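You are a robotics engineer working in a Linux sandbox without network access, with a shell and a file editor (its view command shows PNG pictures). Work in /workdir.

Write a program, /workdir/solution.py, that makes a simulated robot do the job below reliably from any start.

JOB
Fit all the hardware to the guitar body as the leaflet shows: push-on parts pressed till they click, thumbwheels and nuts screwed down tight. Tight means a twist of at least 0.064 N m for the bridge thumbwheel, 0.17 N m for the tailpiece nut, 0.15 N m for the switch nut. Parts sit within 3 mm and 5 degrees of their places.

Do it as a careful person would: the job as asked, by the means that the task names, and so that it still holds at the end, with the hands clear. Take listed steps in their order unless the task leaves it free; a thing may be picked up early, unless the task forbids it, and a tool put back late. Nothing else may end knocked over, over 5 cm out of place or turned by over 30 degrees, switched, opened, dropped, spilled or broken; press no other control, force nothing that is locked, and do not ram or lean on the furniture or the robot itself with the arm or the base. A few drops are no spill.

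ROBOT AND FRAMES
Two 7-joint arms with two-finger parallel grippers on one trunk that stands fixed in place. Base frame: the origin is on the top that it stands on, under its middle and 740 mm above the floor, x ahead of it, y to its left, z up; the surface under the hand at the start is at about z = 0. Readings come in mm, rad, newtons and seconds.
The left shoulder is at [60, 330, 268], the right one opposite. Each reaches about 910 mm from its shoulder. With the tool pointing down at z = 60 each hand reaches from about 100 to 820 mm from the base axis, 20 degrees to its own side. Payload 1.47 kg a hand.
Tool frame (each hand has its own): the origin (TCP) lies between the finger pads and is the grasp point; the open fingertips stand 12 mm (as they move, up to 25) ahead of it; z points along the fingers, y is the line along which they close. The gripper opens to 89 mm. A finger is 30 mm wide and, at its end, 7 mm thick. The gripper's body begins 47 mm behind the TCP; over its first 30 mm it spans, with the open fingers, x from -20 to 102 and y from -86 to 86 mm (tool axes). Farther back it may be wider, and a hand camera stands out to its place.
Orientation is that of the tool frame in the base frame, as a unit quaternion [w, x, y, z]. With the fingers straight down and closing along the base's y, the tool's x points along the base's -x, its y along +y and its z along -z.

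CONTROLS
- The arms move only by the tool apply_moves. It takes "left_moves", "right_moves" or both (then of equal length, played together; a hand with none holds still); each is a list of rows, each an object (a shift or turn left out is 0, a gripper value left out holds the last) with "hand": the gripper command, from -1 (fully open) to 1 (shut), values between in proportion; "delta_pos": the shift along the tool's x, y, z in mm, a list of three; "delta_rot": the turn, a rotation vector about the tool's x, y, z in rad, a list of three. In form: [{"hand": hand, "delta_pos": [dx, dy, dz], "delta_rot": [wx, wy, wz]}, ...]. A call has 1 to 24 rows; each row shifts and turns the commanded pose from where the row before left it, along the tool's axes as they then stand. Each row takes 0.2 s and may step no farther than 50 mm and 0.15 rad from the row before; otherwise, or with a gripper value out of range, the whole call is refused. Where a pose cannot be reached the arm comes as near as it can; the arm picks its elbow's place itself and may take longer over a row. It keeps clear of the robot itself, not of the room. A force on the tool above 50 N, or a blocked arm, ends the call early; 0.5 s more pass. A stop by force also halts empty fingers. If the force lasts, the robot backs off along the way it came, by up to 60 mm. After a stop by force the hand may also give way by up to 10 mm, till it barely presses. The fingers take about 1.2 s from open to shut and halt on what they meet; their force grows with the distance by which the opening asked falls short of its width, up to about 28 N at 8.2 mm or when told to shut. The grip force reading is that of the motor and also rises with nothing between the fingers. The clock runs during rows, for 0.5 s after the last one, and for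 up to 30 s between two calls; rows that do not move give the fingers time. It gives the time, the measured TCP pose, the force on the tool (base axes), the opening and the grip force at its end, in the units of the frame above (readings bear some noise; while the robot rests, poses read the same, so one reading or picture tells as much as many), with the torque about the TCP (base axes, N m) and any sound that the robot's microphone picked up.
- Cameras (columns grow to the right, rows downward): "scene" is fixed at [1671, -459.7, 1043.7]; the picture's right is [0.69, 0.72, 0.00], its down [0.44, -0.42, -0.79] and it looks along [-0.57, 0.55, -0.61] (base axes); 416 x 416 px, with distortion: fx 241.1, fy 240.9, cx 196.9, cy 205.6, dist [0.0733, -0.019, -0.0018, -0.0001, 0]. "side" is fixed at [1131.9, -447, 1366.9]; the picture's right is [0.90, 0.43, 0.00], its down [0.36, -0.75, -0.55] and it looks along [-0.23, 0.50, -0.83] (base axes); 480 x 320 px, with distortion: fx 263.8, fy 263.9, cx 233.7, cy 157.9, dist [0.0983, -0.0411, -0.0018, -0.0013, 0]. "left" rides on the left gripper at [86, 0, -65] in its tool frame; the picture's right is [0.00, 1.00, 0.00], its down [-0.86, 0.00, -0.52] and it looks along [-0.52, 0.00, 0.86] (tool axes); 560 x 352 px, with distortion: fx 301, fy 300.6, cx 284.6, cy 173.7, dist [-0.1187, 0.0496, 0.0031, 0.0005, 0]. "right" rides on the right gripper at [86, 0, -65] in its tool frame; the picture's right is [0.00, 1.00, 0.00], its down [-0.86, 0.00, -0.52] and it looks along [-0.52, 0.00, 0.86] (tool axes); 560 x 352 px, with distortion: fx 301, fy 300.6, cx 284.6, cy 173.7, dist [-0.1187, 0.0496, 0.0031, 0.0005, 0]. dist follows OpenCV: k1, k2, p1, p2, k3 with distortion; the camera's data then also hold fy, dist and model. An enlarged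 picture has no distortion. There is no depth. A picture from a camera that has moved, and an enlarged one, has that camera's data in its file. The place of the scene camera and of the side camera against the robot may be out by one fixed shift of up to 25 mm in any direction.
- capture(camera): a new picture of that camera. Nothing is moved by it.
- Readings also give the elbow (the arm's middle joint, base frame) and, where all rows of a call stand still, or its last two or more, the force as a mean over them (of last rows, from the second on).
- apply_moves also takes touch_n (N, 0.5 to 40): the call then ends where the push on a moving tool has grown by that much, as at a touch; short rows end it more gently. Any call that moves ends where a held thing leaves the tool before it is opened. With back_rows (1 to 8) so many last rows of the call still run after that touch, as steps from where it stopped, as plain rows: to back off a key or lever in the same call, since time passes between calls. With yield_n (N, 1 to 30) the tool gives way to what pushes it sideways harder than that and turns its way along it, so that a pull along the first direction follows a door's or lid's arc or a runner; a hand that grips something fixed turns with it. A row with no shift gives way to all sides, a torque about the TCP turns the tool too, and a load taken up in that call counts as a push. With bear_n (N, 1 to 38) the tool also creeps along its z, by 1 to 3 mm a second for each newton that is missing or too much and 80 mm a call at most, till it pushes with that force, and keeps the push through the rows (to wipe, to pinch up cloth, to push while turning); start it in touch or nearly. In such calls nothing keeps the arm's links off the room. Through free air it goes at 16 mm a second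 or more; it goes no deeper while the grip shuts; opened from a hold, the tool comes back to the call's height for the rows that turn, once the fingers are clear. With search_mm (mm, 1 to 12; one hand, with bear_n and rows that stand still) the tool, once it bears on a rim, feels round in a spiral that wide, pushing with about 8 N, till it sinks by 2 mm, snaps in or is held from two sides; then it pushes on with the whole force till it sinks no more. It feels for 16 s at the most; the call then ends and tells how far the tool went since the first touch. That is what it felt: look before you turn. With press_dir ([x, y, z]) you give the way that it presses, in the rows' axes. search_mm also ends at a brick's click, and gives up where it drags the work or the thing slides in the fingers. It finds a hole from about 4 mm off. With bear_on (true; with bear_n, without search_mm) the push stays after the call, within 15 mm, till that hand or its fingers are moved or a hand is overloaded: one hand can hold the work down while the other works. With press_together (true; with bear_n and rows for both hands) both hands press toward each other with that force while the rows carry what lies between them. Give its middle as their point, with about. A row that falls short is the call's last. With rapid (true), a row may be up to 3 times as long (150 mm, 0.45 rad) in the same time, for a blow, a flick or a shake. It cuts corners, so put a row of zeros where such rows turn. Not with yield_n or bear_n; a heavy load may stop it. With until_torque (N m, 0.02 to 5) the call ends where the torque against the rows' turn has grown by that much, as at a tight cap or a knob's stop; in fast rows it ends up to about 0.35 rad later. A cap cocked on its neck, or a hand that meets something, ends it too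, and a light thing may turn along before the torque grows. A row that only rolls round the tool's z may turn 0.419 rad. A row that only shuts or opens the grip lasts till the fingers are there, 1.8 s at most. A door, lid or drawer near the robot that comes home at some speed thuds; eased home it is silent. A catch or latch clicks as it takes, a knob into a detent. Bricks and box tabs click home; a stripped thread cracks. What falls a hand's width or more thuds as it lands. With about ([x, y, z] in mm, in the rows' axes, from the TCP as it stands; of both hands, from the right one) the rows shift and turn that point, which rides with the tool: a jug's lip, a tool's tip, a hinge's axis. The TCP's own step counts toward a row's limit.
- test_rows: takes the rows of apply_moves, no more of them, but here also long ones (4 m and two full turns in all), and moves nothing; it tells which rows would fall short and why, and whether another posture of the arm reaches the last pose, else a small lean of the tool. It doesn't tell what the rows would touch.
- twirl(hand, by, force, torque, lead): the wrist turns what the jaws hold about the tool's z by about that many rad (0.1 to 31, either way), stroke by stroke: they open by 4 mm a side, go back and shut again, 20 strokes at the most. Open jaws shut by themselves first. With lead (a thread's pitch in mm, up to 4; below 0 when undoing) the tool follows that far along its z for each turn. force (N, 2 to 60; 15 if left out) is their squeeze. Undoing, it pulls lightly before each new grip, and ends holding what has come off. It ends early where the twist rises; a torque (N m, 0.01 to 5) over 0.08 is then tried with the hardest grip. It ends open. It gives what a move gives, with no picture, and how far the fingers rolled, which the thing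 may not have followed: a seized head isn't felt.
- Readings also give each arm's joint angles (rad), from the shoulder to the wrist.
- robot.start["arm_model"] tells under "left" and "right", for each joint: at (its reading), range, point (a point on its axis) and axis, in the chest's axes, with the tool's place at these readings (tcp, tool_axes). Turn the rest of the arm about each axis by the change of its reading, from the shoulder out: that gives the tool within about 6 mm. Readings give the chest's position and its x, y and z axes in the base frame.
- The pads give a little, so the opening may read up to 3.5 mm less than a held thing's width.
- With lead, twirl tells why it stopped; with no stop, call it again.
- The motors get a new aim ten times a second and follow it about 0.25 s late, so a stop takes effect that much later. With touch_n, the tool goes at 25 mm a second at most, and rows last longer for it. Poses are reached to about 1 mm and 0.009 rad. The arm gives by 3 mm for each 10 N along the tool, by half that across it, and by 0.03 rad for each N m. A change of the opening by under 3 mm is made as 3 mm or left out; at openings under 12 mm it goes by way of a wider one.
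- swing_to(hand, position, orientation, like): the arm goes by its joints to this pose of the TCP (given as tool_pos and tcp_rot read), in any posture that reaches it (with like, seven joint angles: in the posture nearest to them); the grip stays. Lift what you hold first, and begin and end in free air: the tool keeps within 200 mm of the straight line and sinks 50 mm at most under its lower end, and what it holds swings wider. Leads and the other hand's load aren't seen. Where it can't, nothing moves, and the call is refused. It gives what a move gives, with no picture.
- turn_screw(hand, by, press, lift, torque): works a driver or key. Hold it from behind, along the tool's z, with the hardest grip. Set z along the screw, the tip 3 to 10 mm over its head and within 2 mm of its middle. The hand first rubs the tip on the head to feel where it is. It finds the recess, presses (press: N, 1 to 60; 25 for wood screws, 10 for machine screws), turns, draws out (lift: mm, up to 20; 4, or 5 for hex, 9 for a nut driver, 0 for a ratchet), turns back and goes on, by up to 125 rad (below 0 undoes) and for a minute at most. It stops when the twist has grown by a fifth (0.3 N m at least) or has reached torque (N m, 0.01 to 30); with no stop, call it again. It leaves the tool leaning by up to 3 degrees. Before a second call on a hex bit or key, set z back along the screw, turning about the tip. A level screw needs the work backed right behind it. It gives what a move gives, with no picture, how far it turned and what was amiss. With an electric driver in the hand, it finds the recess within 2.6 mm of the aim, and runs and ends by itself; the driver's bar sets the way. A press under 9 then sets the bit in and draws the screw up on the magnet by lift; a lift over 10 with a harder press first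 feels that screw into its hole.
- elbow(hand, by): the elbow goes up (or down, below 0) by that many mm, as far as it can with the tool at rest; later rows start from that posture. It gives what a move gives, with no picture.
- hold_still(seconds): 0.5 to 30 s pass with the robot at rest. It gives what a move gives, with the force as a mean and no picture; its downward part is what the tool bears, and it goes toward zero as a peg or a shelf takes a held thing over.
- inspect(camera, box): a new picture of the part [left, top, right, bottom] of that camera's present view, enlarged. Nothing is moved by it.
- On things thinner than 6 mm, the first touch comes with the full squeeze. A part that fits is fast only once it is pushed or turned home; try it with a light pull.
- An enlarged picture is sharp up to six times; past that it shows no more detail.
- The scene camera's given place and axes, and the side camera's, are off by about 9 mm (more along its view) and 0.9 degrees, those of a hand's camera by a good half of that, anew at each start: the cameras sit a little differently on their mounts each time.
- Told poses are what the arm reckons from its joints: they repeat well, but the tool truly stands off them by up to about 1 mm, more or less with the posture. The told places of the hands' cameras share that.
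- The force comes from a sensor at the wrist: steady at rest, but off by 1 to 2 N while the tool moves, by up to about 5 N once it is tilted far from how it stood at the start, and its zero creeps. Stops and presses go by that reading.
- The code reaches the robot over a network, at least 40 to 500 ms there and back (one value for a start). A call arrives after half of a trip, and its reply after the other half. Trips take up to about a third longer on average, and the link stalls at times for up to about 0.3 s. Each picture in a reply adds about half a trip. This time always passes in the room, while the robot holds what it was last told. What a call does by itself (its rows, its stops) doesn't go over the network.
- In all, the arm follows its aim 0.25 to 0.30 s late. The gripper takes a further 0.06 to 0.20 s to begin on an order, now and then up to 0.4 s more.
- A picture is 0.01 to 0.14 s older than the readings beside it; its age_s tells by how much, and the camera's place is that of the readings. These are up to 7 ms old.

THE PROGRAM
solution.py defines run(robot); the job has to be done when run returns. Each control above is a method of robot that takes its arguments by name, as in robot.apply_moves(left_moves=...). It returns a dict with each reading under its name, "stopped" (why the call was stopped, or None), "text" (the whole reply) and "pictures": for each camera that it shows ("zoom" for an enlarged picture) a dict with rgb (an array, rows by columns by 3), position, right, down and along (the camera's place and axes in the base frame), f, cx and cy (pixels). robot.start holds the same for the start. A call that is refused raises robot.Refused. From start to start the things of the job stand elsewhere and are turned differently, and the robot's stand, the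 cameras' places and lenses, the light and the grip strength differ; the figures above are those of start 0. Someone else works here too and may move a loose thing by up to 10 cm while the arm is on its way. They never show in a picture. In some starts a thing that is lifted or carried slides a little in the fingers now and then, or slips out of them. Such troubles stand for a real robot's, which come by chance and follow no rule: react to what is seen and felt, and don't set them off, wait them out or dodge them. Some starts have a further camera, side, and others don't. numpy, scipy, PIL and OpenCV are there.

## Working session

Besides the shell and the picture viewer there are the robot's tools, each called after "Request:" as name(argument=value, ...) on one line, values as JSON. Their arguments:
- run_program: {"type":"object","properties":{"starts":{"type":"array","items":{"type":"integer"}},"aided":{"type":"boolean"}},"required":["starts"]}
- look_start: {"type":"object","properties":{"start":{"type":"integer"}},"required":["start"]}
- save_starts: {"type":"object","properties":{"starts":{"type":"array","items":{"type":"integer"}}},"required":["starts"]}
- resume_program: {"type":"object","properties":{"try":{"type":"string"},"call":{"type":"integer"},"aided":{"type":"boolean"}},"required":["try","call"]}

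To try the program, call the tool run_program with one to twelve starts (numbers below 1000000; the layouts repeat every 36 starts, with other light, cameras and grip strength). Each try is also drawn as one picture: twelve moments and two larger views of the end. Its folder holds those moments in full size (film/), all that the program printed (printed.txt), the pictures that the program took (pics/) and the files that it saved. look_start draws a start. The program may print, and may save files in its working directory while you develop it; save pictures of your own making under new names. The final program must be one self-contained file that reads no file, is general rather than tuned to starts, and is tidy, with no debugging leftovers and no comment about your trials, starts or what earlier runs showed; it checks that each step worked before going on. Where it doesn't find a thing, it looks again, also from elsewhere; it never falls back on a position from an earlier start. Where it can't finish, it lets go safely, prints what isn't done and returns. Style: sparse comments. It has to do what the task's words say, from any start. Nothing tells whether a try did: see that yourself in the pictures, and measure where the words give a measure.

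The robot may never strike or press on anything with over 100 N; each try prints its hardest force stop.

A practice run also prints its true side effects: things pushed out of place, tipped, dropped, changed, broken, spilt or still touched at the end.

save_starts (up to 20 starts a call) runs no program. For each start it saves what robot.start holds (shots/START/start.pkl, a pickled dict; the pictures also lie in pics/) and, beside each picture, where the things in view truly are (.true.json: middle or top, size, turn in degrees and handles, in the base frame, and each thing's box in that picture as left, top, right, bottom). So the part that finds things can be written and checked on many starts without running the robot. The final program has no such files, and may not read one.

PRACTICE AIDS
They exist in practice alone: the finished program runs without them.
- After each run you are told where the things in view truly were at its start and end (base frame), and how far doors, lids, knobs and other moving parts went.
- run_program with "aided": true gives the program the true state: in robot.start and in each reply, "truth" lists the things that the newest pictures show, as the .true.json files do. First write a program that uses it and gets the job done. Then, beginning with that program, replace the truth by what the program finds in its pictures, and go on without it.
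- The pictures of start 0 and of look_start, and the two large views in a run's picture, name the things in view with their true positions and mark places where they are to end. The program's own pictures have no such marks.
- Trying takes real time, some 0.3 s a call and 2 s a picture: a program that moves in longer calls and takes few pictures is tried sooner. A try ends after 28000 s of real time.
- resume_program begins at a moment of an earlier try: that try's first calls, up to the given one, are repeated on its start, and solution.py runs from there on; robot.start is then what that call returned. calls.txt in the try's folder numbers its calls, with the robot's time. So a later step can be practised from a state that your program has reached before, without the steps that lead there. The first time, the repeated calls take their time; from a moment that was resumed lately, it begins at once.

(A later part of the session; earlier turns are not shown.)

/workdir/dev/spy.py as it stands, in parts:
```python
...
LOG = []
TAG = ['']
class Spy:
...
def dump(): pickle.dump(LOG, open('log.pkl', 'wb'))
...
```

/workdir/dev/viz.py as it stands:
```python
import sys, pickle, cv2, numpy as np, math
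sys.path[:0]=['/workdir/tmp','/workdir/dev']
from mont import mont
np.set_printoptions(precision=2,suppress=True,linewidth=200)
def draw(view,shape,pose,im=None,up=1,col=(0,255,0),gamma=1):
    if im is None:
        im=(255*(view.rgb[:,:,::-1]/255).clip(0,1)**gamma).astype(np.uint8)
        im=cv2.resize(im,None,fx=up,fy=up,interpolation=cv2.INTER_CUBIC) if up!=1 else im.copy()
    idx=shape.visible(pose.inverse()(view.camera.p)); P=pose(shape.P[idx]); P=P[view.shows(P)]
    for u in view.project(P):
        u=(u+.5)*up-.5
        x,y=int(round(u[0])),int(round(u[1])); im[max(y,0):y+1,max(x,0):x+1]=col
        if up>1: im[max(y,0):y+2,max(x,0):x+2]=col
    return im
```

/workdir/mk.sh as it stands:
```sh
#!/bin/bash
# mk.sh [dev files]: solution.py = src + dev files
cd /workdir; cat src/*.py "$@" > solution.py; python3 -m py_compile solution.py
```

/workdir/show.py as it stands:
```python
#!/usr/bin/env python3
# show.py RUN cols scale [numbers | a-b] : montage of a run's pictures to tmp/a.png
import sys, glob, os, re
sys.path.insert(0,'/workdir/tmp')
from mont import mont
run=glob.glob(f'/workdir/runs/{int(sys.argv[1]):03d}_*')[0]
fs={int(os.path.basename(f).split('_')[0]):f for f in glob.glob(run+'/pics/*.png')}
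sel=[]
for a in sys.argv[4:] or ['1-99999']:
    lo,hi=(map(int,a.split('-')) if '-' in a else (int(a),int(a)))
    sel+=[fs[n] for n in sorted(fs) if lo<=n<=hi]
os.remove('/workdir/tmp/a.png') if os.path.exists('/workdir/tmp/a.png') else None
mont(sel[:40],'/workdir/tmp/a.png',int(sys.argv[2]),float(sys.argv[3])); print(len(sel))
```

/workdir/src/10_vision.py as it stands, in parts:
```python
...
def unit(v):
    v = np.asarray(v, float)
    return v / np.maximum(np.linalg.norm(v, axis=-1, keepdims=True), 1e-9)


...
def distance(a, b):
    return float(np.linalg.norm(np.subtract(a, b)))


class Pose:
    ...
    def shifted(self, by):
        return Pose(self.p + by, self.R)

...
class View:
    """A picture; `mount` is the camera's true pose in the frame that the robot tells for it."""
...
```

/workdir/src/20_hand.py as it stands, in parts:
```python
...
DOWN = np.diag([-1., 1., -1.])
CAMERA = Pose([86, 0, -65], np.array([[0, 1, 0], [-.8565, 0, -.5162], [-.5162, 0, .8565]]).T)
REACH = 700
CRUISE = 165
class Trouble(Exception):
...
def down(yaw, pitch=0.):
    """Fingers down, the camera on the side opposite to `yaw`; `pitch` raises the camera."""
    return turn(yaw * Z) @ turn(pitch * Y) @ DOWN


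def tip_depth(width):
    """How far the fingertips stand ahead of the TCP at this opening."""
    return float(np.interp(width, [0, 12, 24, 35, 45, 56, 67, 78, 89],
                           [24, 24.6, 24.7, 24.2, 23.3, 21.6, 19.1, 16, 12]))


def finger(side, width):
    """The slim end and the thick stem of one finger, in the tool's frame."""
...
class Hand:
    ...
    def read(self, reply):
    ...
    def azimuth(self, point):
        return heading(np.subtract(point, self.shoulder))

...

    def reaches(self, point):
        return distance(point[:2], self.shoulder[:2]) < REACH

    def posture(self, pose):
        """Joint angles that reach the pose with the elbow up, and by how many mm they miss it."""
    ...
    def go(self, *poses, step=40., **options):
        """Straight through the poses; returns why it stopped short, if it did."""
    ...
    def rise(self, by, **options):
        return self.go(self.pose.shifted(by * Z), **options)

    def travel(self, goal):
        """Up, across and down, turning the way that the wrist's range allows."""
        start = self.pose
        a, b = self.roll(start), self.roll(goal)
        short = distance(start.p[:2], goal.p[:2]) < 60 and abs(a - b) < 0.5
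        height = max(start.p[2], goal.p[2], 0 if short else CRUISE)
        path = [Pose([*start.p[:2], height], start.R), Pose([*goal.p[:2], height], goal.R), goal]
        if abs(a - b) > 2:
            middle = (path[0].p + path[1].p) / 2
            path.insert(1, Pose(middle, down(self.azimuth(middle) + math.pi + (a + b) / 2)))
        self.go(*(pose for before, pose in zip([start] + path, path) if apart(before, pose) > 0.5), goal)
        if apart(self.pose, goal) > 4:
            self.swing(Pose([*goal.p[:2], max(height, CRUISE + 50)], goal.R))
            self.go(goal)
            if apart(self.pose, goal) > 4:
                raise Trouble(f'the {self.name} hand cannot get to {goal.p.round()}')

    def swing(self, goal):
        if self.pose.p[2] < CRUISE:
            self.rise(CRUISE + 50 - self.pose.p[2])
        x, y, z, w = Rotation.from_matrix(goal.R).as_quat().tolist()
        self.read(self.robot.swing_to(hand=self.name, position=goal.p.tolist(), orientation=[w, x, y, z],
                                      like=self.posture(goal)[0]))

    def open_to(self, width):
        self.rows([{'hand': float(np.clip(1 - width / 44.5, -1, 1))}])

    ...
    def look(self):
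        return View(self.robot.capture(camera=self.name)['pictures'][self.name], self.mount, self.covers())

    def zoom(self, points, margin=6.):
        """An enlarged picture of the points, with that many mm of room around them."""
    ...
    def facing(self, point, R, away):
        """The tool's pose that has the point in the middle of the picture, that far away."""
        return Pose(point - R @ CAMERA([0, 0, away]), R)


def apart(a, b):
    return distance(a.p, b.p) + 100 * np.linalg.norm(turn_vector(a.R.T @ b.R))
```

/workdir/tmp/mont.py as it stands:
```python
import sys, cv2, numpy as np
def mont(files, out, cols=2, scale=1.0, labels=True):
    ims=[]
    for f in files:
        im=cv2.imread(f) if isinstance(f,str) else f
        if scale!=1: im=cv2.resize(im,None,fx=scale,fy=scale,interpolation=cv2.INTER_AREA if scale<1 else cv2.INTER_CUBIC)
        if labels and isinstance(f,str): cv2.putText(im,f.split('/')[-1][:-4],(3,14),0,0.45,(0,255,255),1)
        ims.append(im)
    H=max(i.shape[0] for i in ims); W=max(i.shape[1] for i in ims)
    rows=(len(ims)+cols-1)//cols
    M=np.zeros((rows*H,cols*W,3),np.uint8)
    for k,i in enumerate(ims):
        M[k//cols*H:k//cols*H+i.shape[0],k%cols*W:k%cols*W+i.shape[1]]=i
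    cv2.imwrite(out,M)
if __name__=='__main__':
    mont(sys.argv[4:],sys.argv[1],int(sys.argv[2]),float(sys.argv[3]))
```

```bash
cd /workdir && python3 - <<'EOF'
s=open('src/20_hand.py').read()
s=s.replace("""    def reaches(self, point):
        return distance(point[:2], self.shoulder[:2]) < REACH
""","""    def stretch(self, pose):
        \"\"\"The distance from the shoulder to the wrist joint.\"\"\"
        d = (pose([0, 0, -247]) - self.shoulder) @ pose.R
        return math.hypot(d[2], math.hypot(d[0], d[1]) - 76)

    def reaches(self, point):
        return self.stretch(Pose([*point[:2], 90], DOWN)) < REACH

    def eased(self, pose):
        \"\"\"The pose, drawn toward the shoulder as far as a bent elbow needs.\"\"\"
        while self.stretch(pose) > REACH:
            pose = pose.shifted(5 * unit(self.shoulder - pose([0, 0, -247])))
        return pose
""").replace("REACH = 700","REACH = 595")
s=s.replace("""        return Pose(point - R @ CAMERA([0, 0, away]), R)
""","""        return self.eased(Pose(point - R @ CAMERA([0, -0.1 * away, away]), R))
""")
open('src/20_hand.py','w').write(s)
EOF
cat > dev/e4.py <<'EOF'
def run(robot):
    robot = Spy(robot, True)
    L, R = Hand(robot, 'left'), Hand(robot, 'right')
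    def park(h): h.swing(Pose([380, 430*h.side, 260], down(math.pi + .3*h.side)))
    park(L); park(R)
    C = np.array([525, -20, 42.])
    for h in (R, L):
        TAG[0] = 'cal'
        for dy, pitch, away in ((-2.3, -.25, 330), (-1.2, 0, 260), (0, 0, 200), (1.2, -.15, 240), (2.3, .1, 280)):
            h.travel(h.facing(C, down(h.azimuth(C) + math.pi + dy, pitch), away)); h.look()
        TAG[0] = 'finger'
        for w in (89, 45, 20):
            h.open_to(w); h.zoom(h.pose([[x, y*(w/2+7), tip_depth(w)] for x in (15, -15) for y in (1, -1)]), 6)
        h.open_to(89)
        if h is R:
            TAG[0] = 'leaf'
            h.travel(Pose([450, -20, 250], down(-2.9, 0))); h.look()
            print('LEAF', [t for t in LOG[-1]['truth'] if 'leaflet' in t['name']])
            h.zoom([[250, 20, 40], [250, 190, 40], [250, -60, 100], [230, 190, 110]], 10)
        park(h)
        for y in (270, 480):
            TAG[0] = f'tile{y}'
            P = np.array([500, y * h.side, 10.])
            h.travel(h.facing(P, down(math.pi / 2 * h.side, -.35), 400))
            for a in (-1, 1):
                for b in (-1, 1):
                    h.zoom([P + [a*i, b*j, 0] for i in (0, 210) for j in (0, 150)], 3)
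        park(h)
    robot.robot.capture(camera='scene')
    dump()
EOF
./mk.sh dev/spy.py dev/e4.py
```

```text
(no output)
```

Request:
run_program(starts=[2], aided=true)

```text
start 2: the program ran to its end; ended at 84 s after 67 calls; force stops 0; side effects: none; picture: runs/015_start2/film.png
truly, at the start (base frame, mm): guitar body middle [508.0, 23.0, 35.0], turned 88.0 degrees; saddle bridge middle [383.0, 300.0, 16.0], turned 49.0 degrees; tailpiece middle [438.0, 427.0, 15.0], turned 90.0 degrees; switch washer middle [520.0, 305.0, 19.0], turned 90.0 degrees; black pickup middle [619.0, -248.0, 22.0], turned 164.0 degrees; pickup ring middle [512.0, -269.0, 12.0], turned 87.0 degrees; cream pickup middle [613.0, -361.0, 22.0], turned 82.0 degrees; pickup ring middle [500.0, -426.0, 10.0], turned -141.0 degrees; bridge thumbwheel middle [520.0, 365.0, 12.0], turned 90.0 degrees; tailpiece nut middle [464.0, 305.0, 16.0], turned 90.0 degrees; bridge thumbwheel middle [520.0, 423.0, 12.0], turned 90.0 degrees; tailpiece nut middle [441.0, 365.0, 16.0], turned -172.0 degrees; volume knob middle [630.0, 305.0, 17.0], turned 90.0 degrees; volume knob middle [634.0, 489.0, 9.0], turned 4.0 degrees; tone knob middle [491.0, 508.0, 9.0], turned 136.0 degrees; tone knob middle [617.0, 380.0, 17.0], turned -62.0 degrees
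truly, at the end (base frame, mm): guitar body middle [508.0, 23.0, 35.0], turned 88.0 degrees; saddle bridge middle [383.0, 300.0, 16.0], turned 49.0 degrees; tailpiece middle [438.0, 427.0, 15.0], turned 90.0 degrees; switch washer middle [520.0, 305.0, 19.0], turned 90.0 degrees; black pickup middle [619.0, -248.0, 22.0], turned 164.0 degrees; pickup ring middle [512.0, -269.0, 12.0], turned 87.0 degrees; cream pickup middle [613.0, -361.0, 22.0], turned 82.0 degrees; pickup ring middle [500.0, -426.0, 10.0], turned -141.0 degrees; volume knob middle [634.0, 489.0, 9.0], turned 4.0 degrees; tone knob middle [491.0, 508.0, 9.0], turned 136.0 degrees; switch nut middle [548.0, 508.0, 5.0], turned -121.0 degrees; pickguard middle [417.0, -309.0, 20.0], turned 90.0 degrees; fittings board middle [520.0, 365.0, 12.0], turned 90.0 degrees; pickup board middle [520.0, -315.0, 9.0], turned 90.0 degrees
481/1.3  
  #15 t=23 apply_moves r  p=[510.2, -16.7, 233.4] F=[-0.3, 0.2, 0.2] Mz=-0.01 w=88.8 g=0.1 e=481/1.3  
  #17 t=25 apply_moves r  p=[510.2, -16.7, 233.4] F=[-0.5, 0.5, 0.2] Mz=0.0 w=45.1 g=0.1 e=481/1.3  
  #19 t=26 apply_moves r  p=[510.2, -16.7, 233.4] F=[-0.1, 0.4, 0.1] Mz=-0.01 w=20.0 g=0.0 e=481/1.3  
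  #21 t=29 apply_moves r  p=[510.5, -16.6, 234.1] F=[-0.3, 0.6, 0.4] Mz=-0.01 w=88.8 g=0.1 e=481/1.3  
  #22 t=34 apply_moves r  p=[450.1, -19.3, 250.0] F=[-0.3, 0.7, 0.0] Mz=0.0 w=88.8 g=0.1 e=553/1.0  
LEAF []
  #25 t=37 swing_to r {'position': [380.0, -430.0, 260.0]} p=[380.6, -429.6, 259.7] F=[0.1, 0.3, 0.3] Mz=0.0 w=88.8 g=0.0 e=552/-0.0  
  #26 t=42 apply_moves r  p=[499.7, -87.9, 260.5] F=[-0.1, 0.5, 0.0] Mz=0.0 w=88.8 g=0.2 e=537/0.5  
  #31 t=45 apply_moves r  p=[500.0, -294.9, 261.3] F=[0.0, 0.4, 0.3] Mz=0.0 w=88.8 g=0.1 e=564/0.3  
  #36 t=47 swing_to r {'position': [380.0, -430.0, 260.0]} p=[380.1, -429.4, 260.3] F=[0.2, 0.0, 0.2] Mz=0.0 w=88.8 g=0.0 e=552/-0.0  
  #37 t=53 apply_moves l  p=[414.1, -42.4, 259.6] F=[-0.3, -0.3, 0.2] Mz=0.03 w=88.8 g=0.0 e=559/0.3  
  #38 t=54 apply_moves l  p=[414.3, -42.3, 255.9] F=[-0.3, -0.2, 0.2] Mz=0.02 w=88.8 g=0.1 e=559/0.3  
  #40 t=57 apply_moves l  p=[518.1, -44.3, 213.2] F=[0.0, 0.1, -0.1] Mz=0.0 w=88.8 g=0.1 e=511/0.2  
  #42 t=60 apply_moves l  p=[525.0, -20.5, 158.5] F=[-0.3, -0.1, -0.4] Mz=0.0 w=88.8 g=0.0 e=512/0.0  
  #44 t=63 apply_moves l  p=[559.3, 1.5, 190.1] F=[0.2, 0.1, -0.1] Mz=0.0 w=88.8 g=0.1 e=495/-0.1  
  #46 t=66 apply_moves l  p=[523.4, -5.0, 233.9] F=[-0.2, 0.0, -0.1] Mz=-0.01 w=88.8 g=0.0 e=517/-0.3  
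  #48 t=66 apply_moves l  p=[523.4, -5.1, 234.0] F=[-0.1, 0.0, -0.2] Mz=0.0 w=88.8 g=0.0 e=517/-0.3  
  #50 t=68 apply_moves l  p=[523.4, -5.1, 233.9] F=[-0.1, 0.1, 0.0] Mz=0.0 w=44.4 g=0.0 e=517/-0.3  
  #52 t=70 apply_moves l  p=[523.4, -5.1, 233.9] F=[0.0, 0.0, -0.1] Mz=0.0 w=19.6 g=0.1 e=517/-0.3  
  #54 t=72 apply_moves l  p=[523.4, -5.1, 233.8] F=[-0.1, -0.1, -0.2] Mz=0.0 w=88.8 g=0.1 e=517/-0.3  
  #55 t=75 swing_to l {'position': [380.0, 430.0, 260.0]} p=[380.2, 429.7, 259.9] F=[-0.1, -0.1, 0.0] Mz=0.0 w=88.8 g=0.0 e=552/-0.0  
  #56 t=79 apply_moves l  p=[499.1, 86.6, 260.3] F=[-0.5, -0.1, -0.1] Mz=-0.04 w=88.8 g=0.1 e=536/0.5  
  #61 t=81 apply_moves l  p=[499.8, 297.2, 260.3] F=[-0.4, 0.1, -0.1] Mz=-0.03 w=88.8 g=0.1 e=564/0.3  
  #66 t=84 swing_to l {'position': [380.0, 430.0, 260.0]} p=[379.5, 430.1, 260.1] F=[-0.3, 0.0, 0.3] Mz=0.01 w=88.8 g=0.0 e=552/-0.0
```

```bash
cd /workdir && ./show.py 15 6 0.46
```

```text
37
```

View /workdir/tmp/a.png

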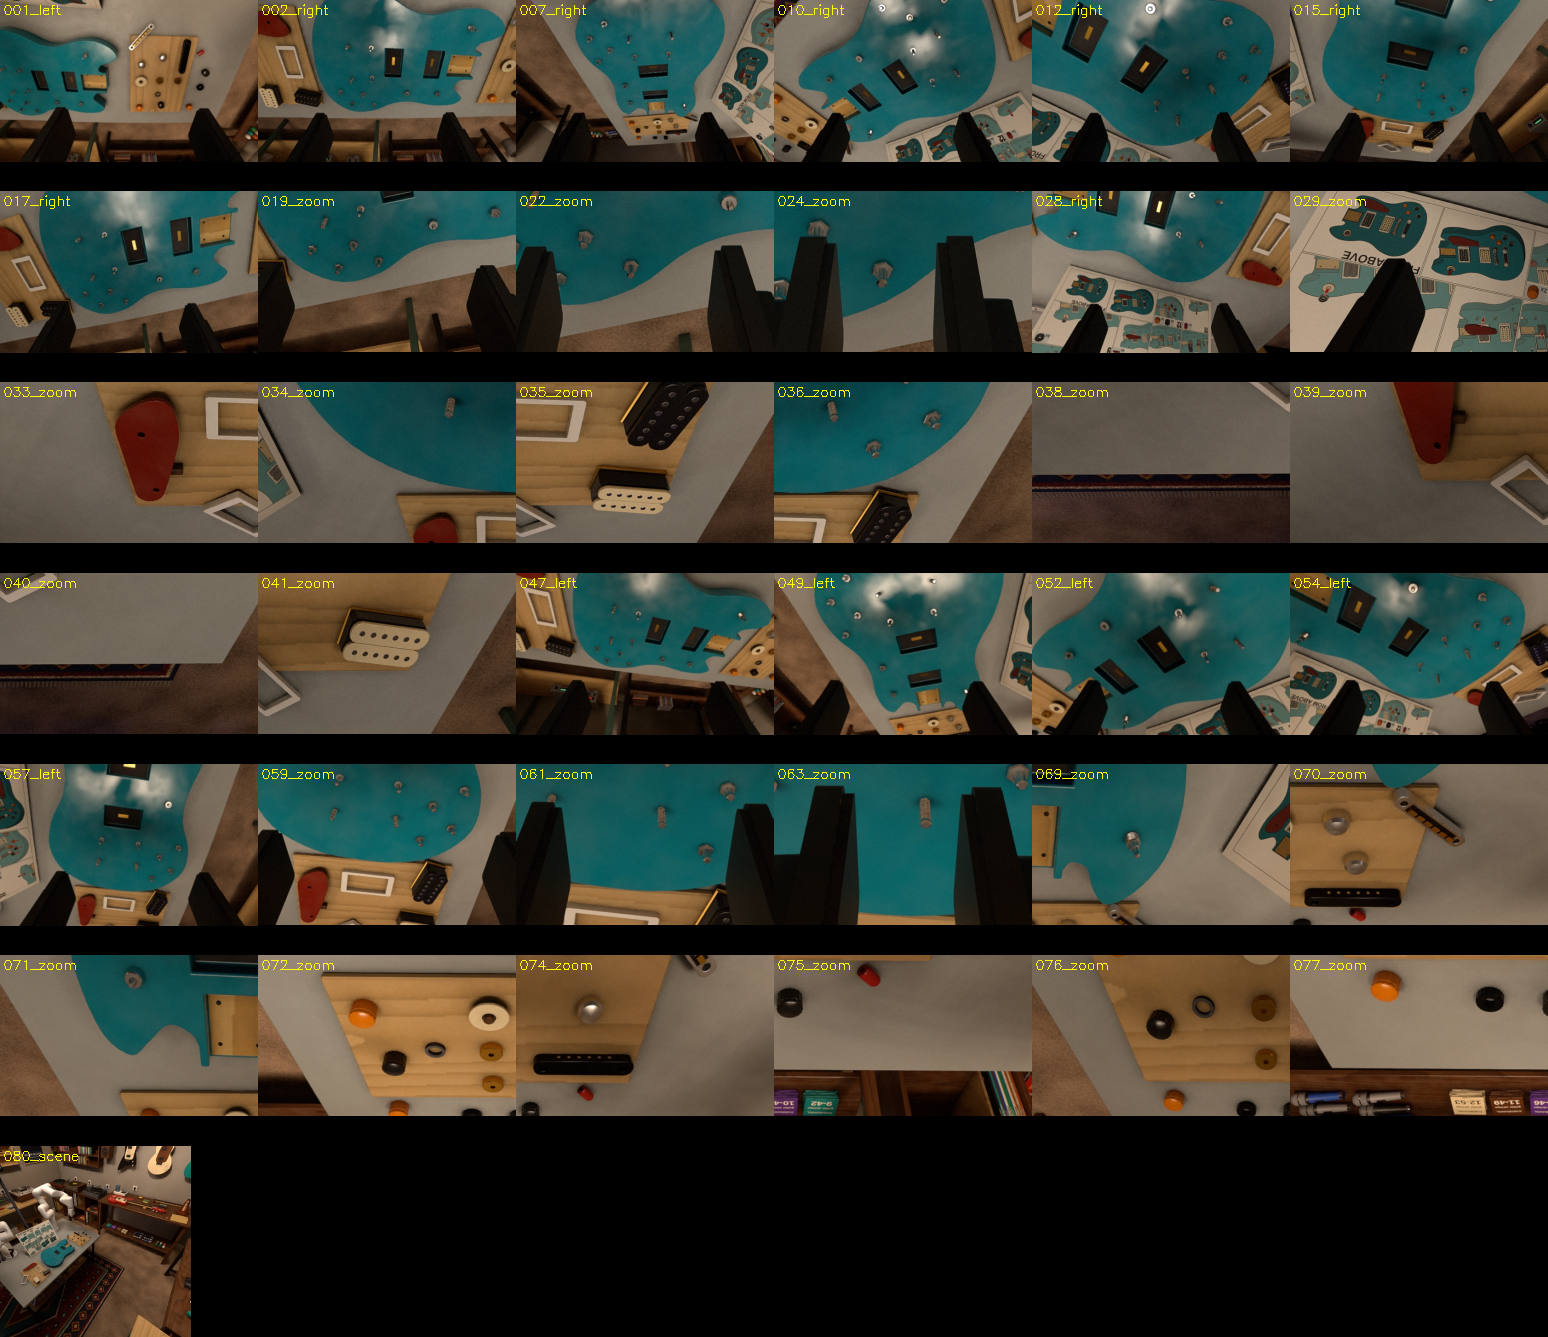

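```bash
cd /workdir && python3 - <<'EOF'
s=open('src/20_hand.py').read()
a=s.index("    def travel(self, goal):"); b=s.index("    def open_to(")
s=s[:a]+'''    def travel(self, goal):
        """Up, across by the joints, and down."""
        if distance(self.pose.p[:2], goal.p[:2]) > 60 or apart(Pose(goal.p, self.pose.R), goal) > 40:
            if self.pose.p[2] < CRUISE - 5:
                self.rise(CRUISE - self.pose.p[2])
            self.swing(Pose([*goal.p[:2], max(goal.p[2], CRUISE)], goal.R))
        if apart(self.pose, goal) > 2:
            self.go(goal)
        if apart(self.pose, goal) > 5:
            raise Trouble(f'the {self.name} hand was stopped on its way')

    def swing(self, goal):
        x, y, z, w = Rotation.from_matrix(goal.R).as_quat().tolist()
        try:
            self.read(self.robot.swing_to(hand=self.name, position=goal.p.tolist(), orientation=[w, x, y, z],
                                          like=self.posture(goal)[0]))
        except self.robot.Refused:
            raise Trouble(f'the {self.name} hand finds no way to {goal.p.round()}')

'''+s[b:]
open('src/20_hand.py','w').write(s)
EOF
cat > dev/e4.py <<'EOF'
def run(robot):
    robot = Spy(robot, False)
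    L, R = Hand(robot, 'left'), Hand(robot, 'right')
    def park(h): h.swing(Pose([380, 430*h.side, 260], down(math.pi + .3*h.side)))
    park(L); park(R)
    C = np.array([525, -20, 42.])
    for h in (R, L):
        TAG[0] = 'cal'
        for dy, pitch, away in ((0, .45, 340), (-1.2, 0, 270), (-2.4, 0, 300), (2.4, .15, 280), (1.2, .3, 240)):
            h.travel(h.facing(C, down(h.azimuth(C) + math.pi + dy, pitch), away)); h.look()
        TAG[0] = 'finger'
        h.travel(Pose([560, 0, 220], down(math.pi + h.azimuth(C), .3)))
        for w in (89, 45, 20):
            h.open_to(w); h.zoom(h.pose([[x, y*(w/2+7), tip_depth(w)] for x in (15, -15) for y in (1, -1)]), 6)
        h.open_to(89)
        if h is R:
            TAG[0] = 'leaf'
            h.travel(Pose([430, -20, 250], down(-2.9, -.15)))
            h.zoom([[270, -40, 40], [250, 190, 40], [230, -40, 100], [230, 190, 110]], 10)
        P = np.array([500, 360 * h.side, 10.])
        for a in (-100, 100):
            TAG[0] = f'tile{a}'
            Q = P + a*X
            h.travel(h.facing(Q, down(math.pi, .45), 400))
            for y in (-140, 0, 140):
                h.zoom([Q + [i, y + j, 0] for i in (-110, 110) for j in (-90, 90)], 3)
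        park(h)
    dump()
EOF
./mk.sh dev/spy.py dev/e4.py
```

```text
(no output)
```

Request:
run_program(starts=[14], aided=true)

```text
start 14: the program ran to its end; ended at 92 s after 60 calls; force stops 0; side effects: none; picture: runs/016_start14/film.png
truly, at the start (base frame, mm): guitar body middle [541.0, 25.0, 35.0], turned 88.0 degrees; saddle bridge middle [351.0, 324.0, 12.0], turned -91.0 degrees; tailpiece middle [438.0, 427.0, 15.0], turned 90.0 degrees; switch washer middle [520.0, 305.0, 19.0], turned 90.0 degrees; black pickup middle [670.0, -252.0, 20.0], turned -17.0 degrees; pickup ring middle [545.0, -267.0, 12.0], turned -21.0 degrees; cream pickup middle [613.0, -361.0, 22.0], turned 82.0 degrees; pickup ring middle [512.0, -361.0, 12.0], turned 92.0 degrees; bridge thumbwheel middle [534.0, 385.0, 12.0], turned -173.0 degrees; tailpiece nut middle [464.0, 305.0, 16.0], turned 90.0 degrees; bridge thumbwheel middle [520.0, 423.0, 12.0], turned 90.0 degrees; tailpiece nut middle [464.0, 361.0, 16.0], turned 90.0 degrees; volume knob middle [627.0, 502.0, 9.0], turned -10.0 degrees; volume knob middle [522.0, 492.0, 9.0], turned 33.0 degrees; tone knob middle [384.0, 526.0, 9.0], turned 83.0 degrees; tone knob middle [577.0, 521.0, 9.0], turned -12.0 degrees
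truly, at the end (base frame, mm): guitar body middle [541.0, 25.0, 35.0], turned 88.0 degrees; saddle bridge middle [351.0, 324.0, 12.0], turned -91.0 degrees; tailpiece middle [438.0, 427.0, 15.0], turned 90.0 degrees; switch washer middle [520.0, 305.0, 19.0], turned 90.0 degrees; black pickup middle [670.0, -252.0, 20.0], turned -17.0 degrees; pickup ring middle [545.0, -267.0, 12.0], turned -21.0 degrees; cream pickup middle [613.0, -361.0, 22.0], turned 82.0 degrees; pickup ring middle [512.0, -361.0, 12.0], turned 92.0 degrees; bridge thumbwheel middle [534.0, 385.0, 12.0], turned -173.0 degrees; bridge thumbwheel middle [520.0, 423.0, 12.0], turned 90.0 degrees; volume knob middle [627.0, 502.0, 9.0], turned -10.0 degrees; volume knob middle [522.0, 492.0, 9.0], turned 33.0 degrees; tone knob middle [577.0, 521.0, 9.0], turned -12.0 degrees; switch tip middle [588.0, 487.0, 6.0], turned 23.0 degrees; pickguard middle [417.0, -309.0, 20.0], turned 90.0 degrees; fittings board middle [520.0, 365.0, 12.0], turned 90.0 degrees
```

```bash
cd /workdir && ./show.py 16 6 0.42 5-200
```

```text
29
```

View /workdir/tmp/a.png

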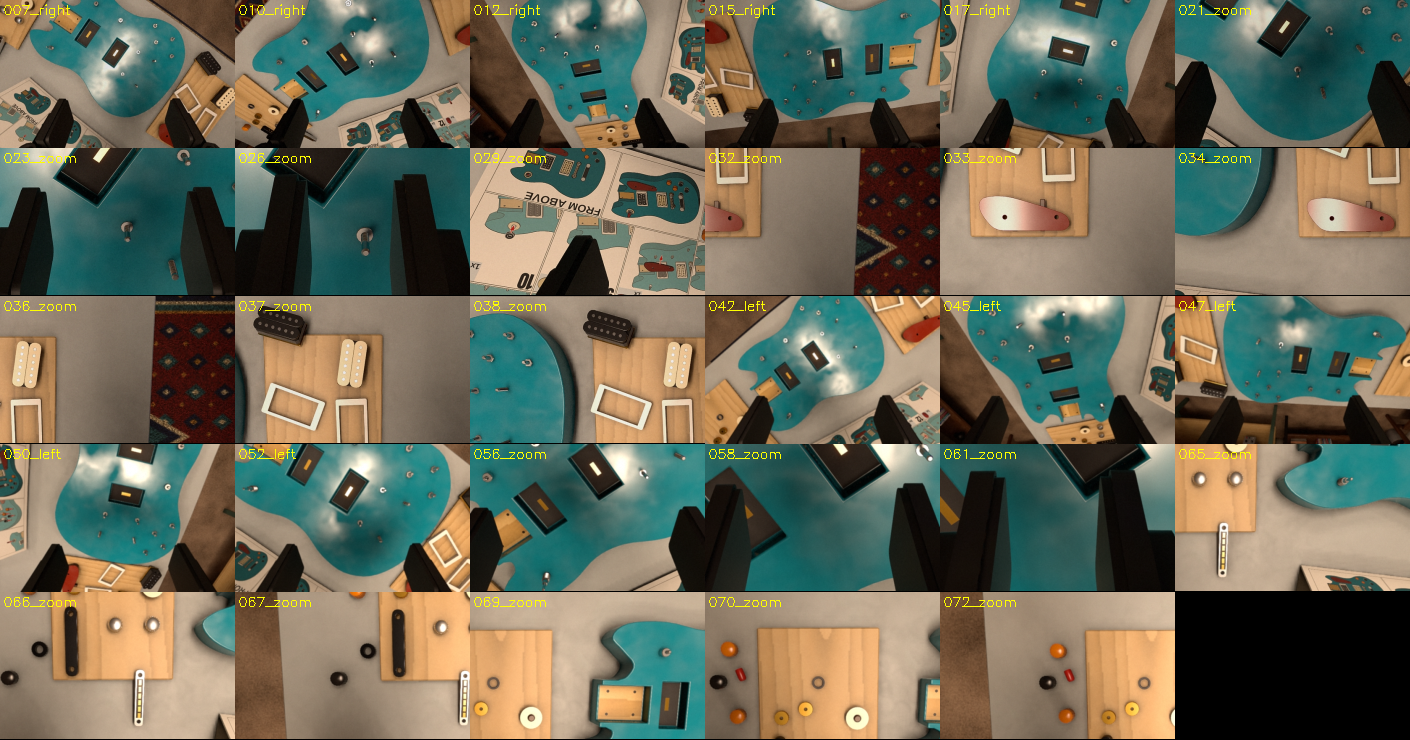

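Request:
run_program(starts=[4,9,13,22,27,65,108], aided=true)

```text
start 4: the program ran to its end; ended at 89 s after 60 calls; force stops 0; side effects: none; picture: runs/017_start4/film.png
truly, at the start (base frame, mm): guitar body middle [519.0, 33.0, 35.0], turned 94.0 degrees; saddle bridge middle [370.0, 327.0, 14.0], turned -135.0 degrees; tailpiece middle [438.0, 427.0, 15.0], turned 90.0 degrees; switch washer middle [520.0, 305.0, 19.0], turned 90.0 degrees; black pickup middle [620.0, -262.0, 22.0], turned 114.0 degrees; pickup ring middle [512.0, -269.0, 12.0], turned 87.0 degrees; cream pickup middle [613.0, -361.0, 22.0], turned 82.0 degrees; pickup ring middle [512.0, -406.0, 12.0], turned 168.0 degrees; bridge thumbwheel middle [520.0, 365.0, 12.0], turned 90.0 degrees; tailpiece nut middle [464.0, 305.0, 16.0], turned 90.0 degrees; bridge thumbwheel middle [520.0, 423.0, 12.0], turned 90.0 degrees; tailpiece nut middle [464.0, 361.0, 16.0], turned 90.0 degrees; volume knob middle [417.0, 514.0, 9.0], turned 86.0 degrees; volume knob middle [617.0, 446.0, 17.0], turned 125.0 degrees; tone knob middle [635.0, 391.0, 17.0], turned 45.0 degrees; tone knob middle [473.0, 502.0, 9.0], turned 133.0 degrees
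truly, at the end (base frame, mm): guitar body middle [519.0, 33.0, 35.0], turned 94.0 degrees; saddle bridge middle [370.0, 327.0, 14.0], turned -135.0 degrees; tailpiece middle [438.0, 427.0, 15.0], turned 90.0 degrees; switch washer middle [520.0, 305.0, 19.0], turned 90.0 degrees; black pickup middle [620.0, -262.0, 22.0], turned 114.0 degrees; pickup ring middle [512.0, -269.0, 12.0], turned 87.0 degrees; cream pickup middle [613.0, -361.0, 22.0], turned 82.0 degrees; pickup ring middle [512.0, -406.0, 12.0], turned 168.0 degrees; bridge thumbwheel middle [520.0, 365.0, 12.0], turned 90.0 degrees; bridge thumbwheel middle [520.0, 423.0, 12.0], turned 90.0 degrees; volume knob middle [617.0, 446.0, 17.0], turned 125.0 degrees; tone knob middle [635.0, 391.0, 17.0], turned 45.0 degrees; tone knob middle [473.0, 502.0, 9.0], turned 133.0 degrees; switch nut middle [605.0, 522.0, 5.0], turned 165.0 degrees; switch tip middle [575.0, 365.0, 18.0], turned 90.0 degrees; pickguard middle [417.0, -309.0, 20.0], turned 90.0 degrees

start 9: the program ran to its end; ended at 76 s after 60 calls; force stops 0; side effects: none; picture: runs/017_start9/film.png
truly, at the start (base frame, mm): guitar body middle [537.0, -76.0, 35.0], turned 85.0 degrees; saddle bridge middle [405.0, 378.0, 7.0], turned 85.0 degrees; tailpiece middle [430.0, 258.0, 15.0], turned 2.0 degrees; switch washer middle [520.0, 205.0, 19.0], turned 90.0 degrees; black pickup middle [613.0, -369.0, 22.0], turned 96.0 degrees; pickup ring middle [512.0, -369.0, 12.0], turned 87.0 degrees; cream pickup middle [613.0, -461.0, 22.0], turned 82.0 degrees; pickup ring middle [497.0, -506.0, 12.0], turned -77.0 degrees; bridge thumbwheel middle [473.0, 274.0, 12.0], turned 173.0 degrees; tailpiece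 nut middle [464.0, 205.0, 16.0], turned 90.0 degrees; bridge thumbwheel middle [520.0, 323.0, 12.0], turned 90.0 degrees; tailpiece nut middle [477.0, 337.0, 16.0], turned 1.0 degrees; volume knob middle [630.0, 205.0, 17.0], turned 90.0 degrees; volume knob middle [623.0, 401.0, 9.0], turned 9.0 degrees; tone knob middle [447.0, 427.0, 9.0], turned -58.0 degrees; tone knob middle [575.0, 205.0, 17.0], turned 90.0 degrees
truly, at the end (base frame, mm): guitar body middle [537.0, -76.0, 35.0], turned 85.0 degrees; saddle bridge middle [405.0, 378.0, 7.0], turned 85.0 degrees; tailpiece middle [430.0, 258.0, 15.0], turned 2.0 degrees; switch washer middle [520.0, 205.0, 19.0], turned 90.0 degrees; black pickup middle [613.0, -369.0, 22.0], turned 96.0 degrees; pickup ring middle [512.0, -369.0, 12.0], turned 87.0 degrees; cream pickup middle [613.0, -461.0, 22.0], turned 82.0 degrees; pickup ring middle [497.0, -506.0, 12.0], turned -77.0 degrees; tailpiece nut middle [464.0, 205.0, 16.0], turned 90.0 degrees; bridge thumbwheel middle [520.0, 323.0, 12.0], turned 90.0 degrees; tailpiece nut middle [477.0, 337.0, 16.0], turned 1.0 degrees; volume knob middle [623.0, 401.0, 9.0], turned 9.0 degrees; switch nut middle [509.0, 392.0, 5.0], turned 56.0 degrees; switch tip middle [602.0, 370.0, 6.0], turned 88.0 degrees; pickguard middle [416.0, -409.0, 20.0], turned 90.0 degrees; pickup board middle [520.0, -415.0, 9.0], turned 90.0 degrees

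start 13: the program ran to its end; ended at 71 s after 60 calls; force stops 0; side effects: none; picture: runs/017_start13/film.png
truly, at the start (base frame, mm): guitar body middle [515.0, 24.0, 35.0], turned 90.0 degrees; saddle bridge middle [395.0, 311.0, 16.0], turned 176.0 degrees; tailpiece middle [438.0, 427.0, 15.0], turned 90.0 degrees; switch washer middle [520.0, 305.0, 19.0], turned 90.0 degrees; black pickup middle [663.0, -237.0, 22.0], turned 133.0 degrees; pickup ring middle [520.0, -251.0, 12.0], turned -125.0 degrees; cream pickup middle [613.0, -361.0, 22.0], turned 82.0 degrees; pickup ring middle [494.0, -419.0, 11.0], turned -19.0 degrees; bridge thumbwheel middle [520.0, 365.0, 12.0], turned 90.0 degrees; tailpiece nut middle [441.0, 311.0, 16.0], turned -78.0 degrees; bridge thumbwheel middle [520.0, 423.0, 12.0], turned 90.0 degrees; tailpiece nut middle [442.0, 375.0, 16.0], turned -86.0 degrees; volume knob middle [488.0, 525.0, 9.0], turned -166.0 degrees; volume knob middle [626.0, 324.0, 17.0], turned 161.0 degrees; tone knob middle [627.0, 523.0, 9.0], turned 149.0 degrees; tone knob middle [550.0, 527.0, 9.0], turned 107.0 degrees
truly, at the end (base frame, mm): guitar body middle [515.0, 24.0, 35.0], turned 90.0 degrees; saddle bridge middle [395.0, 311.0, 16.0], turned 176.0 degrees; tailpiece middle [438.0, 427.0, 15.0], turned 90.0 degrees; switch washer middle [520.0, 305.0, 19.0], turned 90.0 degrees; black pickup middle [663.0, -237.0, 22.0], turned 133.0 degrees; pickup ring middle [520.0, -251.0, 12.0], turned -125.0 degrees; cream pickup middle [613.0, -361.0, 22.0], turned 82.0 degrees; pickup ring middle [494.0, -419.0, 11.0], turned -19.0 degrees; bridge thumbwheel middle [520.0, 365.0, 12.0], turned 90.0 degrees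; bridge thumbwheel middle [520.0, 423.0, 12.0], turned 90.0 degrees; volume knob middle [488.0, 525.0, 9.0], turned -166.0 degrees; volume knob middle [626.0, 324.0, 17.0], turned 161.0 degrees; tone knob middle [627.0, 523.0, 9.0], turned 149.0 degrees; tone knob middle [550.0, 527.0, 9.0], turned 107.0 degrees; switch nut middle [638.0, 438.0, 13.0], turned 140.0 degrees; pickguard middle [417.0, -309.0, 20.0], turned 90.0 degrees

start 22: the program ran to its end; ended at 97 s after 61 calls; force stops 0; side effects: none; picture: runs/017_start22/film.png
truly, at the start (base frame, mm): guitar body middle [527.0, -81.0, 35.0], turned 90.0 degrees; saddle bridge middle [359.0, 148.0, 7.0], turned -86.0 degrees; tailpiece middle [452.0, 341.0, 15.0], turned 159.0 degrees; switch washer middle [520.0, 205.0, 19.0], turned 90.0 degrees; black pickup middle [637.0, -354.0, 22.0], turned 171.0 degrees; pickup ring middle [512.0, -369.0, 12.0], turned 87.0 degrees; cream pickup middle [613.0, -461.0, 22.0], turned 82.0 degrees; pickup ring middle [513.0, -483.0, 12.0], turned -139.0 degrees; bridge thumbwheel middle [520.0, 265.0, 12.0], turned 90.0 degrees; tailpiece nut middle [464.0, 205.0, 16.0], turned 90.0 degrees; bridge thumbwheel middle [520.0, 323.0, 12.0], turned 90.0 degrees; tailpiece nut middle [464.0, 261.0, 16.0], turned 90.0 degrees; volume knob middle [608.0, 200.0, 17.0], turned -155.0 degrees; volume knob middle [510.0, 379.0, 9.0], turned -104.0 degrees; tone knob middle [634.0, 413.0, 9.0], turned -49.0 degrees; tone knob middle [581.0, 416.0, 9.0], turned 11.0 degrees
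truly, at the end (base frame, mm): guitar body middle [527.0, -81.0, 35.0], turned 90.0 degrees; saddle bridge middle [359.0, 148.0, 7.0], turned -86.0 degrees; tailpiece middle [452.0, 341.0, 15.0], turned 159.0 degrees; switch washer middle [520.0, 205.0, 19.0], turned 90.0 degrees; black pickup middle [637.0, -354.0, 22.0], turned 171.0 degrees; pickup ring middle [512.0, -369.0, 12.0], turned 87.0 degrees; cream pickup middle [613.0, -461.0, 22.0], turned 82.0 degrees; pickup ring middle [513.0, -483.0, 12.0], turned -139.0 degrees; tailpiece nut middle [464.0, 205.0, 16.0], turned 90.0 degrees; bridge thumbwheel middle [520.0, 323.0, 12.0], turned 90.0 degrees; volume knob middle [608.0, 200.0, 17.0], turned -155.0 degrees; volume knob middle [510.0, 379.0, 9.0], turned -104.0 degrees; tone knob middle [634.0, 413.0, 9.0], turned -49.0 degrees; tone knob middle [581.0, 416.0, 9.0], turned 11.0 degrees; switch nut middle [624.0, 357.0, 13.0], turned -162.0 degrees; pickguard middle [416.0, -409.0, 20.0], turned 90.0 degrees

start 27: the program ran to its end; ended at 77 s after 60 calls; force stops 0; side effects: none; picture: runs/017_start27/film.png
truly, at the start (base frame, mm): guitar body middle [530.0, -66.0, 35.0], turned 93.0 degrees; saddle bridge middle [400.0, 254.0, 16.0], turned 47.0 degrees; tailpiece middle [438.0, 327.0, 15.0], turned 90.0 degrees; switch washer middle [520.0, 205.0, 19.0], turned 90.0 degrees; black pickup middle [647.0, -359.0, 22.0], turned 15.0 degrees; pickup ring middle [542.0, -356.0, 12.0], turned 3.0 degrees; cream pickup middle [620.0, -465.0, 22.0], turned 80.0 degrees; pickup ring middle [489.0, -512.0, 11.0], turned -79.0 degrees; bridge thumbwheel middle [520.0, 265.0, 12.0], turned 90.0 degrees; tailpiece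 nut middle [464.0, 205.0, 16.0], turned 90.0 degrees; bridge thumbwheel middle [538.0, 216.0, 12.0], turned -119.0 degrees; tailpiece nut middle [476.0, 274.0, 16.0], turned 169.0 degrees; volume knob middle [636.0, 283.0, 17.0], turned -104.0 degrees; volume knob middle [523.0, 404.0, 9.0], turned -175.0 degrees; tone knob middle [414.0, 412.0, 9.0], turned -128.0 degrees; tone knob middle [577.0, 416.0, 9.0], turned 40.0 degrees
truly, at the end (base frame, mm): guitar body middle [530.0, -66.0, 35.0], turned 93.0 degrees; saddle bridge middle [400.0, 254.0, 16.0], turned 47.0 degrees; tailpiece middle [438.0, 327.0, 15.0], turned 90.0 degrees; switch washer middle [520.0, 205.0, 19.0], turned 90.0 degrees; black pickup middle [647.0, -359.0, 22.0], turned 15.0 degrees; pickup ring middle [542.0, -356.0, 12.0], turned 3.0 degrees; cream pickup middle [620.0, -465.0, 22.0], turned 80.0 degrees; pickup ring middle [489.0, -512.0, 11.0], turned -79.0 degrees; tailpiece nut middle [464.0, 205.0, 16.0], turned 90.0 degrees; volume knob middle [523.0, 404.0, 9.0], turned -175.0 degrees; tone knob middle [577.0, 416.0, 9.0], turned 40.0 degrees; switch tip middle [596.0, 410.0, 6.0], turned 121.0 degrees; pickguard middle [425.0, -406.0, 20.0], turned 88.0 degrees; pickup board middle [528.0, -416.0, 9.0], turned 88.0 degrees; fittings board middle [520.0, 265.0, 12.0], turned 90.0 degrees

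start 65: the program ran to its end; ended at 75 s after 60 calls; force stops 0; side effects: none; picture: runs/017_start65/film.png
truly, at the start (base frame, mm): guitar body middle [530.0, 26.0, 35.0], turned 88.0 degrees; saddle bridge middle [368.0, 321.0, 14.0], turned 55.0 degrees; tailpiece middle [438.0, 427.0, 15.0], turned 90.0 degrees; switch washer middle [520.0, 305.0, 19.0], turned 90.0 degrees; black pickup middle [614.0, -264.0, 22.0], turned 100.0 degrees; pickup ring middle [513.0, -271.0, 12.0], turned 91.0 degrees; cream pickup middle [620.0, -356.0, 22.0], turned 86.0 degrees; pickup ring middle [492.0, -411.0, 12.0], turned 33.0 degrees; bridge thumbwheel middle [520.0, 365.0, 12.0], turned 90.0 degrees; tailpiece nut middle [464.0, 305.0, 16.0], turned 90.0 degrees; bridge thumbwheel middle [520.0, 423.0, 12.0], turned 90.0 degrees; tailpiece nut middle [434.0, 379.0, 16.0], turned 166.0 degrees; volume knob middle [439.0, 507.0, 9.0], turned 8.0 degrees; volume knob middle [514.0, 502.0, 9.0], turned -122.0 degrees; tone knob middle [598.0, 496.0, 9.0], turned 140.0 degrees; tone knob middle [393.0, 497.0, 9.0], turned 27.0 degrees
truly, at the end (base frame, mm): guitar body middle [530.0, 26.0, 35.0], turned 88.0 degrees; saddle bridge middle [368.0, 321.0, 14.0], turned 55.0 degrees; tailpiece middle [438.0, 427.0, 15.0], turned 90.0 degrees; switch washer middle [520.0, 305.0, 19.0], turned 90.0 degrees; black pickup middle [614.0, -264.0, 22.0], turned 100.0 degrees; pickup ring middle [513.0, -271.0, 12.0], turned 91.0 degrees; cream pickup middle [620.0, -356.0, 22.0], turned 86.0 degrees; pickup ring middle [492.0, -411.0, 12.0], turned 33.0 degrees; bridge thumbwheel middle [520.0, 365.0, 12.0], turned 90.0 degrees; bridge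 thumbwheel middle [520.0, 423.0, 12.0], turned 90.0 degrees; volume knob middle [514.0, 502.0, 9.0], turned -122.0 degrees; tone knob middle [598.0, 496.0, 9.0], turned 140.0 degrees; switch nut middle [581.0, 314.0, 13.0], turned -57.0 degrees; switch tip middle [598.0, 373.0, 14.0], turned 8.0 degrees; pickguard middle [420.0, -317.0, 20.0], turned 94.0 degrees; fittings board middle [520.0, 365.0, 12.0], turned 90.0 degrees

start 108: the program ran to its end; ended at 81 s after 60 calls; force stops 0; side effects: none; picture: runs/017_start108/film.png
truly, at the start (base frame, mm): guitar body middle [539.0, -35.0, 35.0], turned 93.0 degrees; saddle bridge middle [337.0, 300.0, 7.0], turned -180.0 degrees; tailpiece middle [438.0, 377.0, 15.0], turned 90.0 degrees; switch washer middle [520.0, 255.0, 19.0], turned 90.0 degrees; black pickup middle [659.0, -312.0, 22.0], turned -19.0 degrees; pickup ring middle [512.0, -319.0, 12.0], turned 87.0 degrees; cream pickup middle [613.0, -411.0, 22.0], turned 82.0 degrees; pickup ring middle [498.0, -441.0, 12.0], turned -167.0 degrees; bridge thumbwheel middle [520.0, 315.0, 12.0], turned 90.0 degrees; tailpiece nut middle [420.0, 266.0, 16.0], turned 131.0 degrees; bridge thumbwheel middle [534.0, 379.0, 12.0], turned 34.0 degrees; tailpiece nut middle [463.0, 264.0, 16.0], turned -105.0 degrees; volume knob middle [583.0, 264.0, 17.0], turned -42.0 degrees; volume knob middle [398.0, 461.0, 9.0], turned 62.0 degrees; tone knob middle [616.0, 346.0, 17.0], turned -65.0 degrees; tone knob middle [609.0, 473.0, 9.0], turned -96.0 degrees
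truly, at the end (base frame, mm): guitar body middle [539.0, -35.0, 35.0], turned 93.0 degrees; saddle bridge middle [337.0, 300.0, 7.0], turned -180.0 degrees; tailpiece middle [438.0, 377.0, 15.0], turned 90.0 degrees; switch washer middle [520.0, 255.0, 19.0], turned 90.0 degrees; black pickup middle [659.0, -312.0, 22.0], turned -19.0 degrees; pickup ring middle [512.0, -319.0, 12.0], turned 87.0 degrees; cream pickup middle [613.0, -411.0, 22.0], turned 82.0 degrees; pickup ring middle [498.0, -441.0, 12.0], turned -167.0 degrees; bridge thumbwheel middle [520.0, 315.0, 12.0], turned 90.0 degrees; bridge thumbwheel middle [534.0, 379.0, 12.0], turned 34.0 degrees; tailpiece nut middle [463.0, 264.0, 16.0], turned -105.0 degrees; volume knob middle [583.0, 264.0, 17.0], turned -42.0 degrees; volume knob middle [398.0, 461.0, 9.0], turned 62.0 degrees; tone knob middle [616.0, 346.0, 17.0], turned -65.0 degrees; tone knob middle [609.0, 473.0, 9.0], turned -96.0 degrees; switch nut middle [504.0, 474.0, 5.0], turned 83.0 degrees
```

```bash
cd /workdir && cat > dev/off.py <<'EOF'
import sys, glob, pickle, time; sys.path[:0]=['/workdir/dev','/workdir/tmp']
for f in sorted(glob.glob('/workdir/src/*.py')): exec(compile(open(f).read(),f,'exec'))
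from viz import *
def load(run):
    L=pickle.load(open(glob.glob(f'/workdir/runs/{run}*/log.pkl')[0] if '_' not in run else f'/workdir/runs/{run}/log.pkl','rb'))
    for p in L:
        p['rgb']=cv2.imdecode(p['rgb'],1)
        w,x,y,z=p['tcp_rot']; p['tool']=Pose(p['tool_pos'],Rotation.from_quat([x,y,z,w]).as_matrix())
    return L
def covers(p):
    return [(p['tool'], np.unique(ConvexHull(np.concatenate(finger(side, p['grip_width']))).equations, axis=0), 2.) for side in (1,-1)]
def view(p,mount=Pose()): return View(p,mount,covers(p))
SURVEY=['016_start14']+[f'017_start{s}' for s in (4,9,13,22,27,65,108)]
EOF
cat > tmp/t.py <<'EOF'
exec(open('/workdir/dev/off.py').read())
mont([[p for p in load(r) if p['tag']=='leaf'][0]['rgb'][:230,:,::-1].copy() for r in SURVEY],'tmp/a.png',3,.9)
EOF
python3 tmp/t.py
```

```text
(no output)
```

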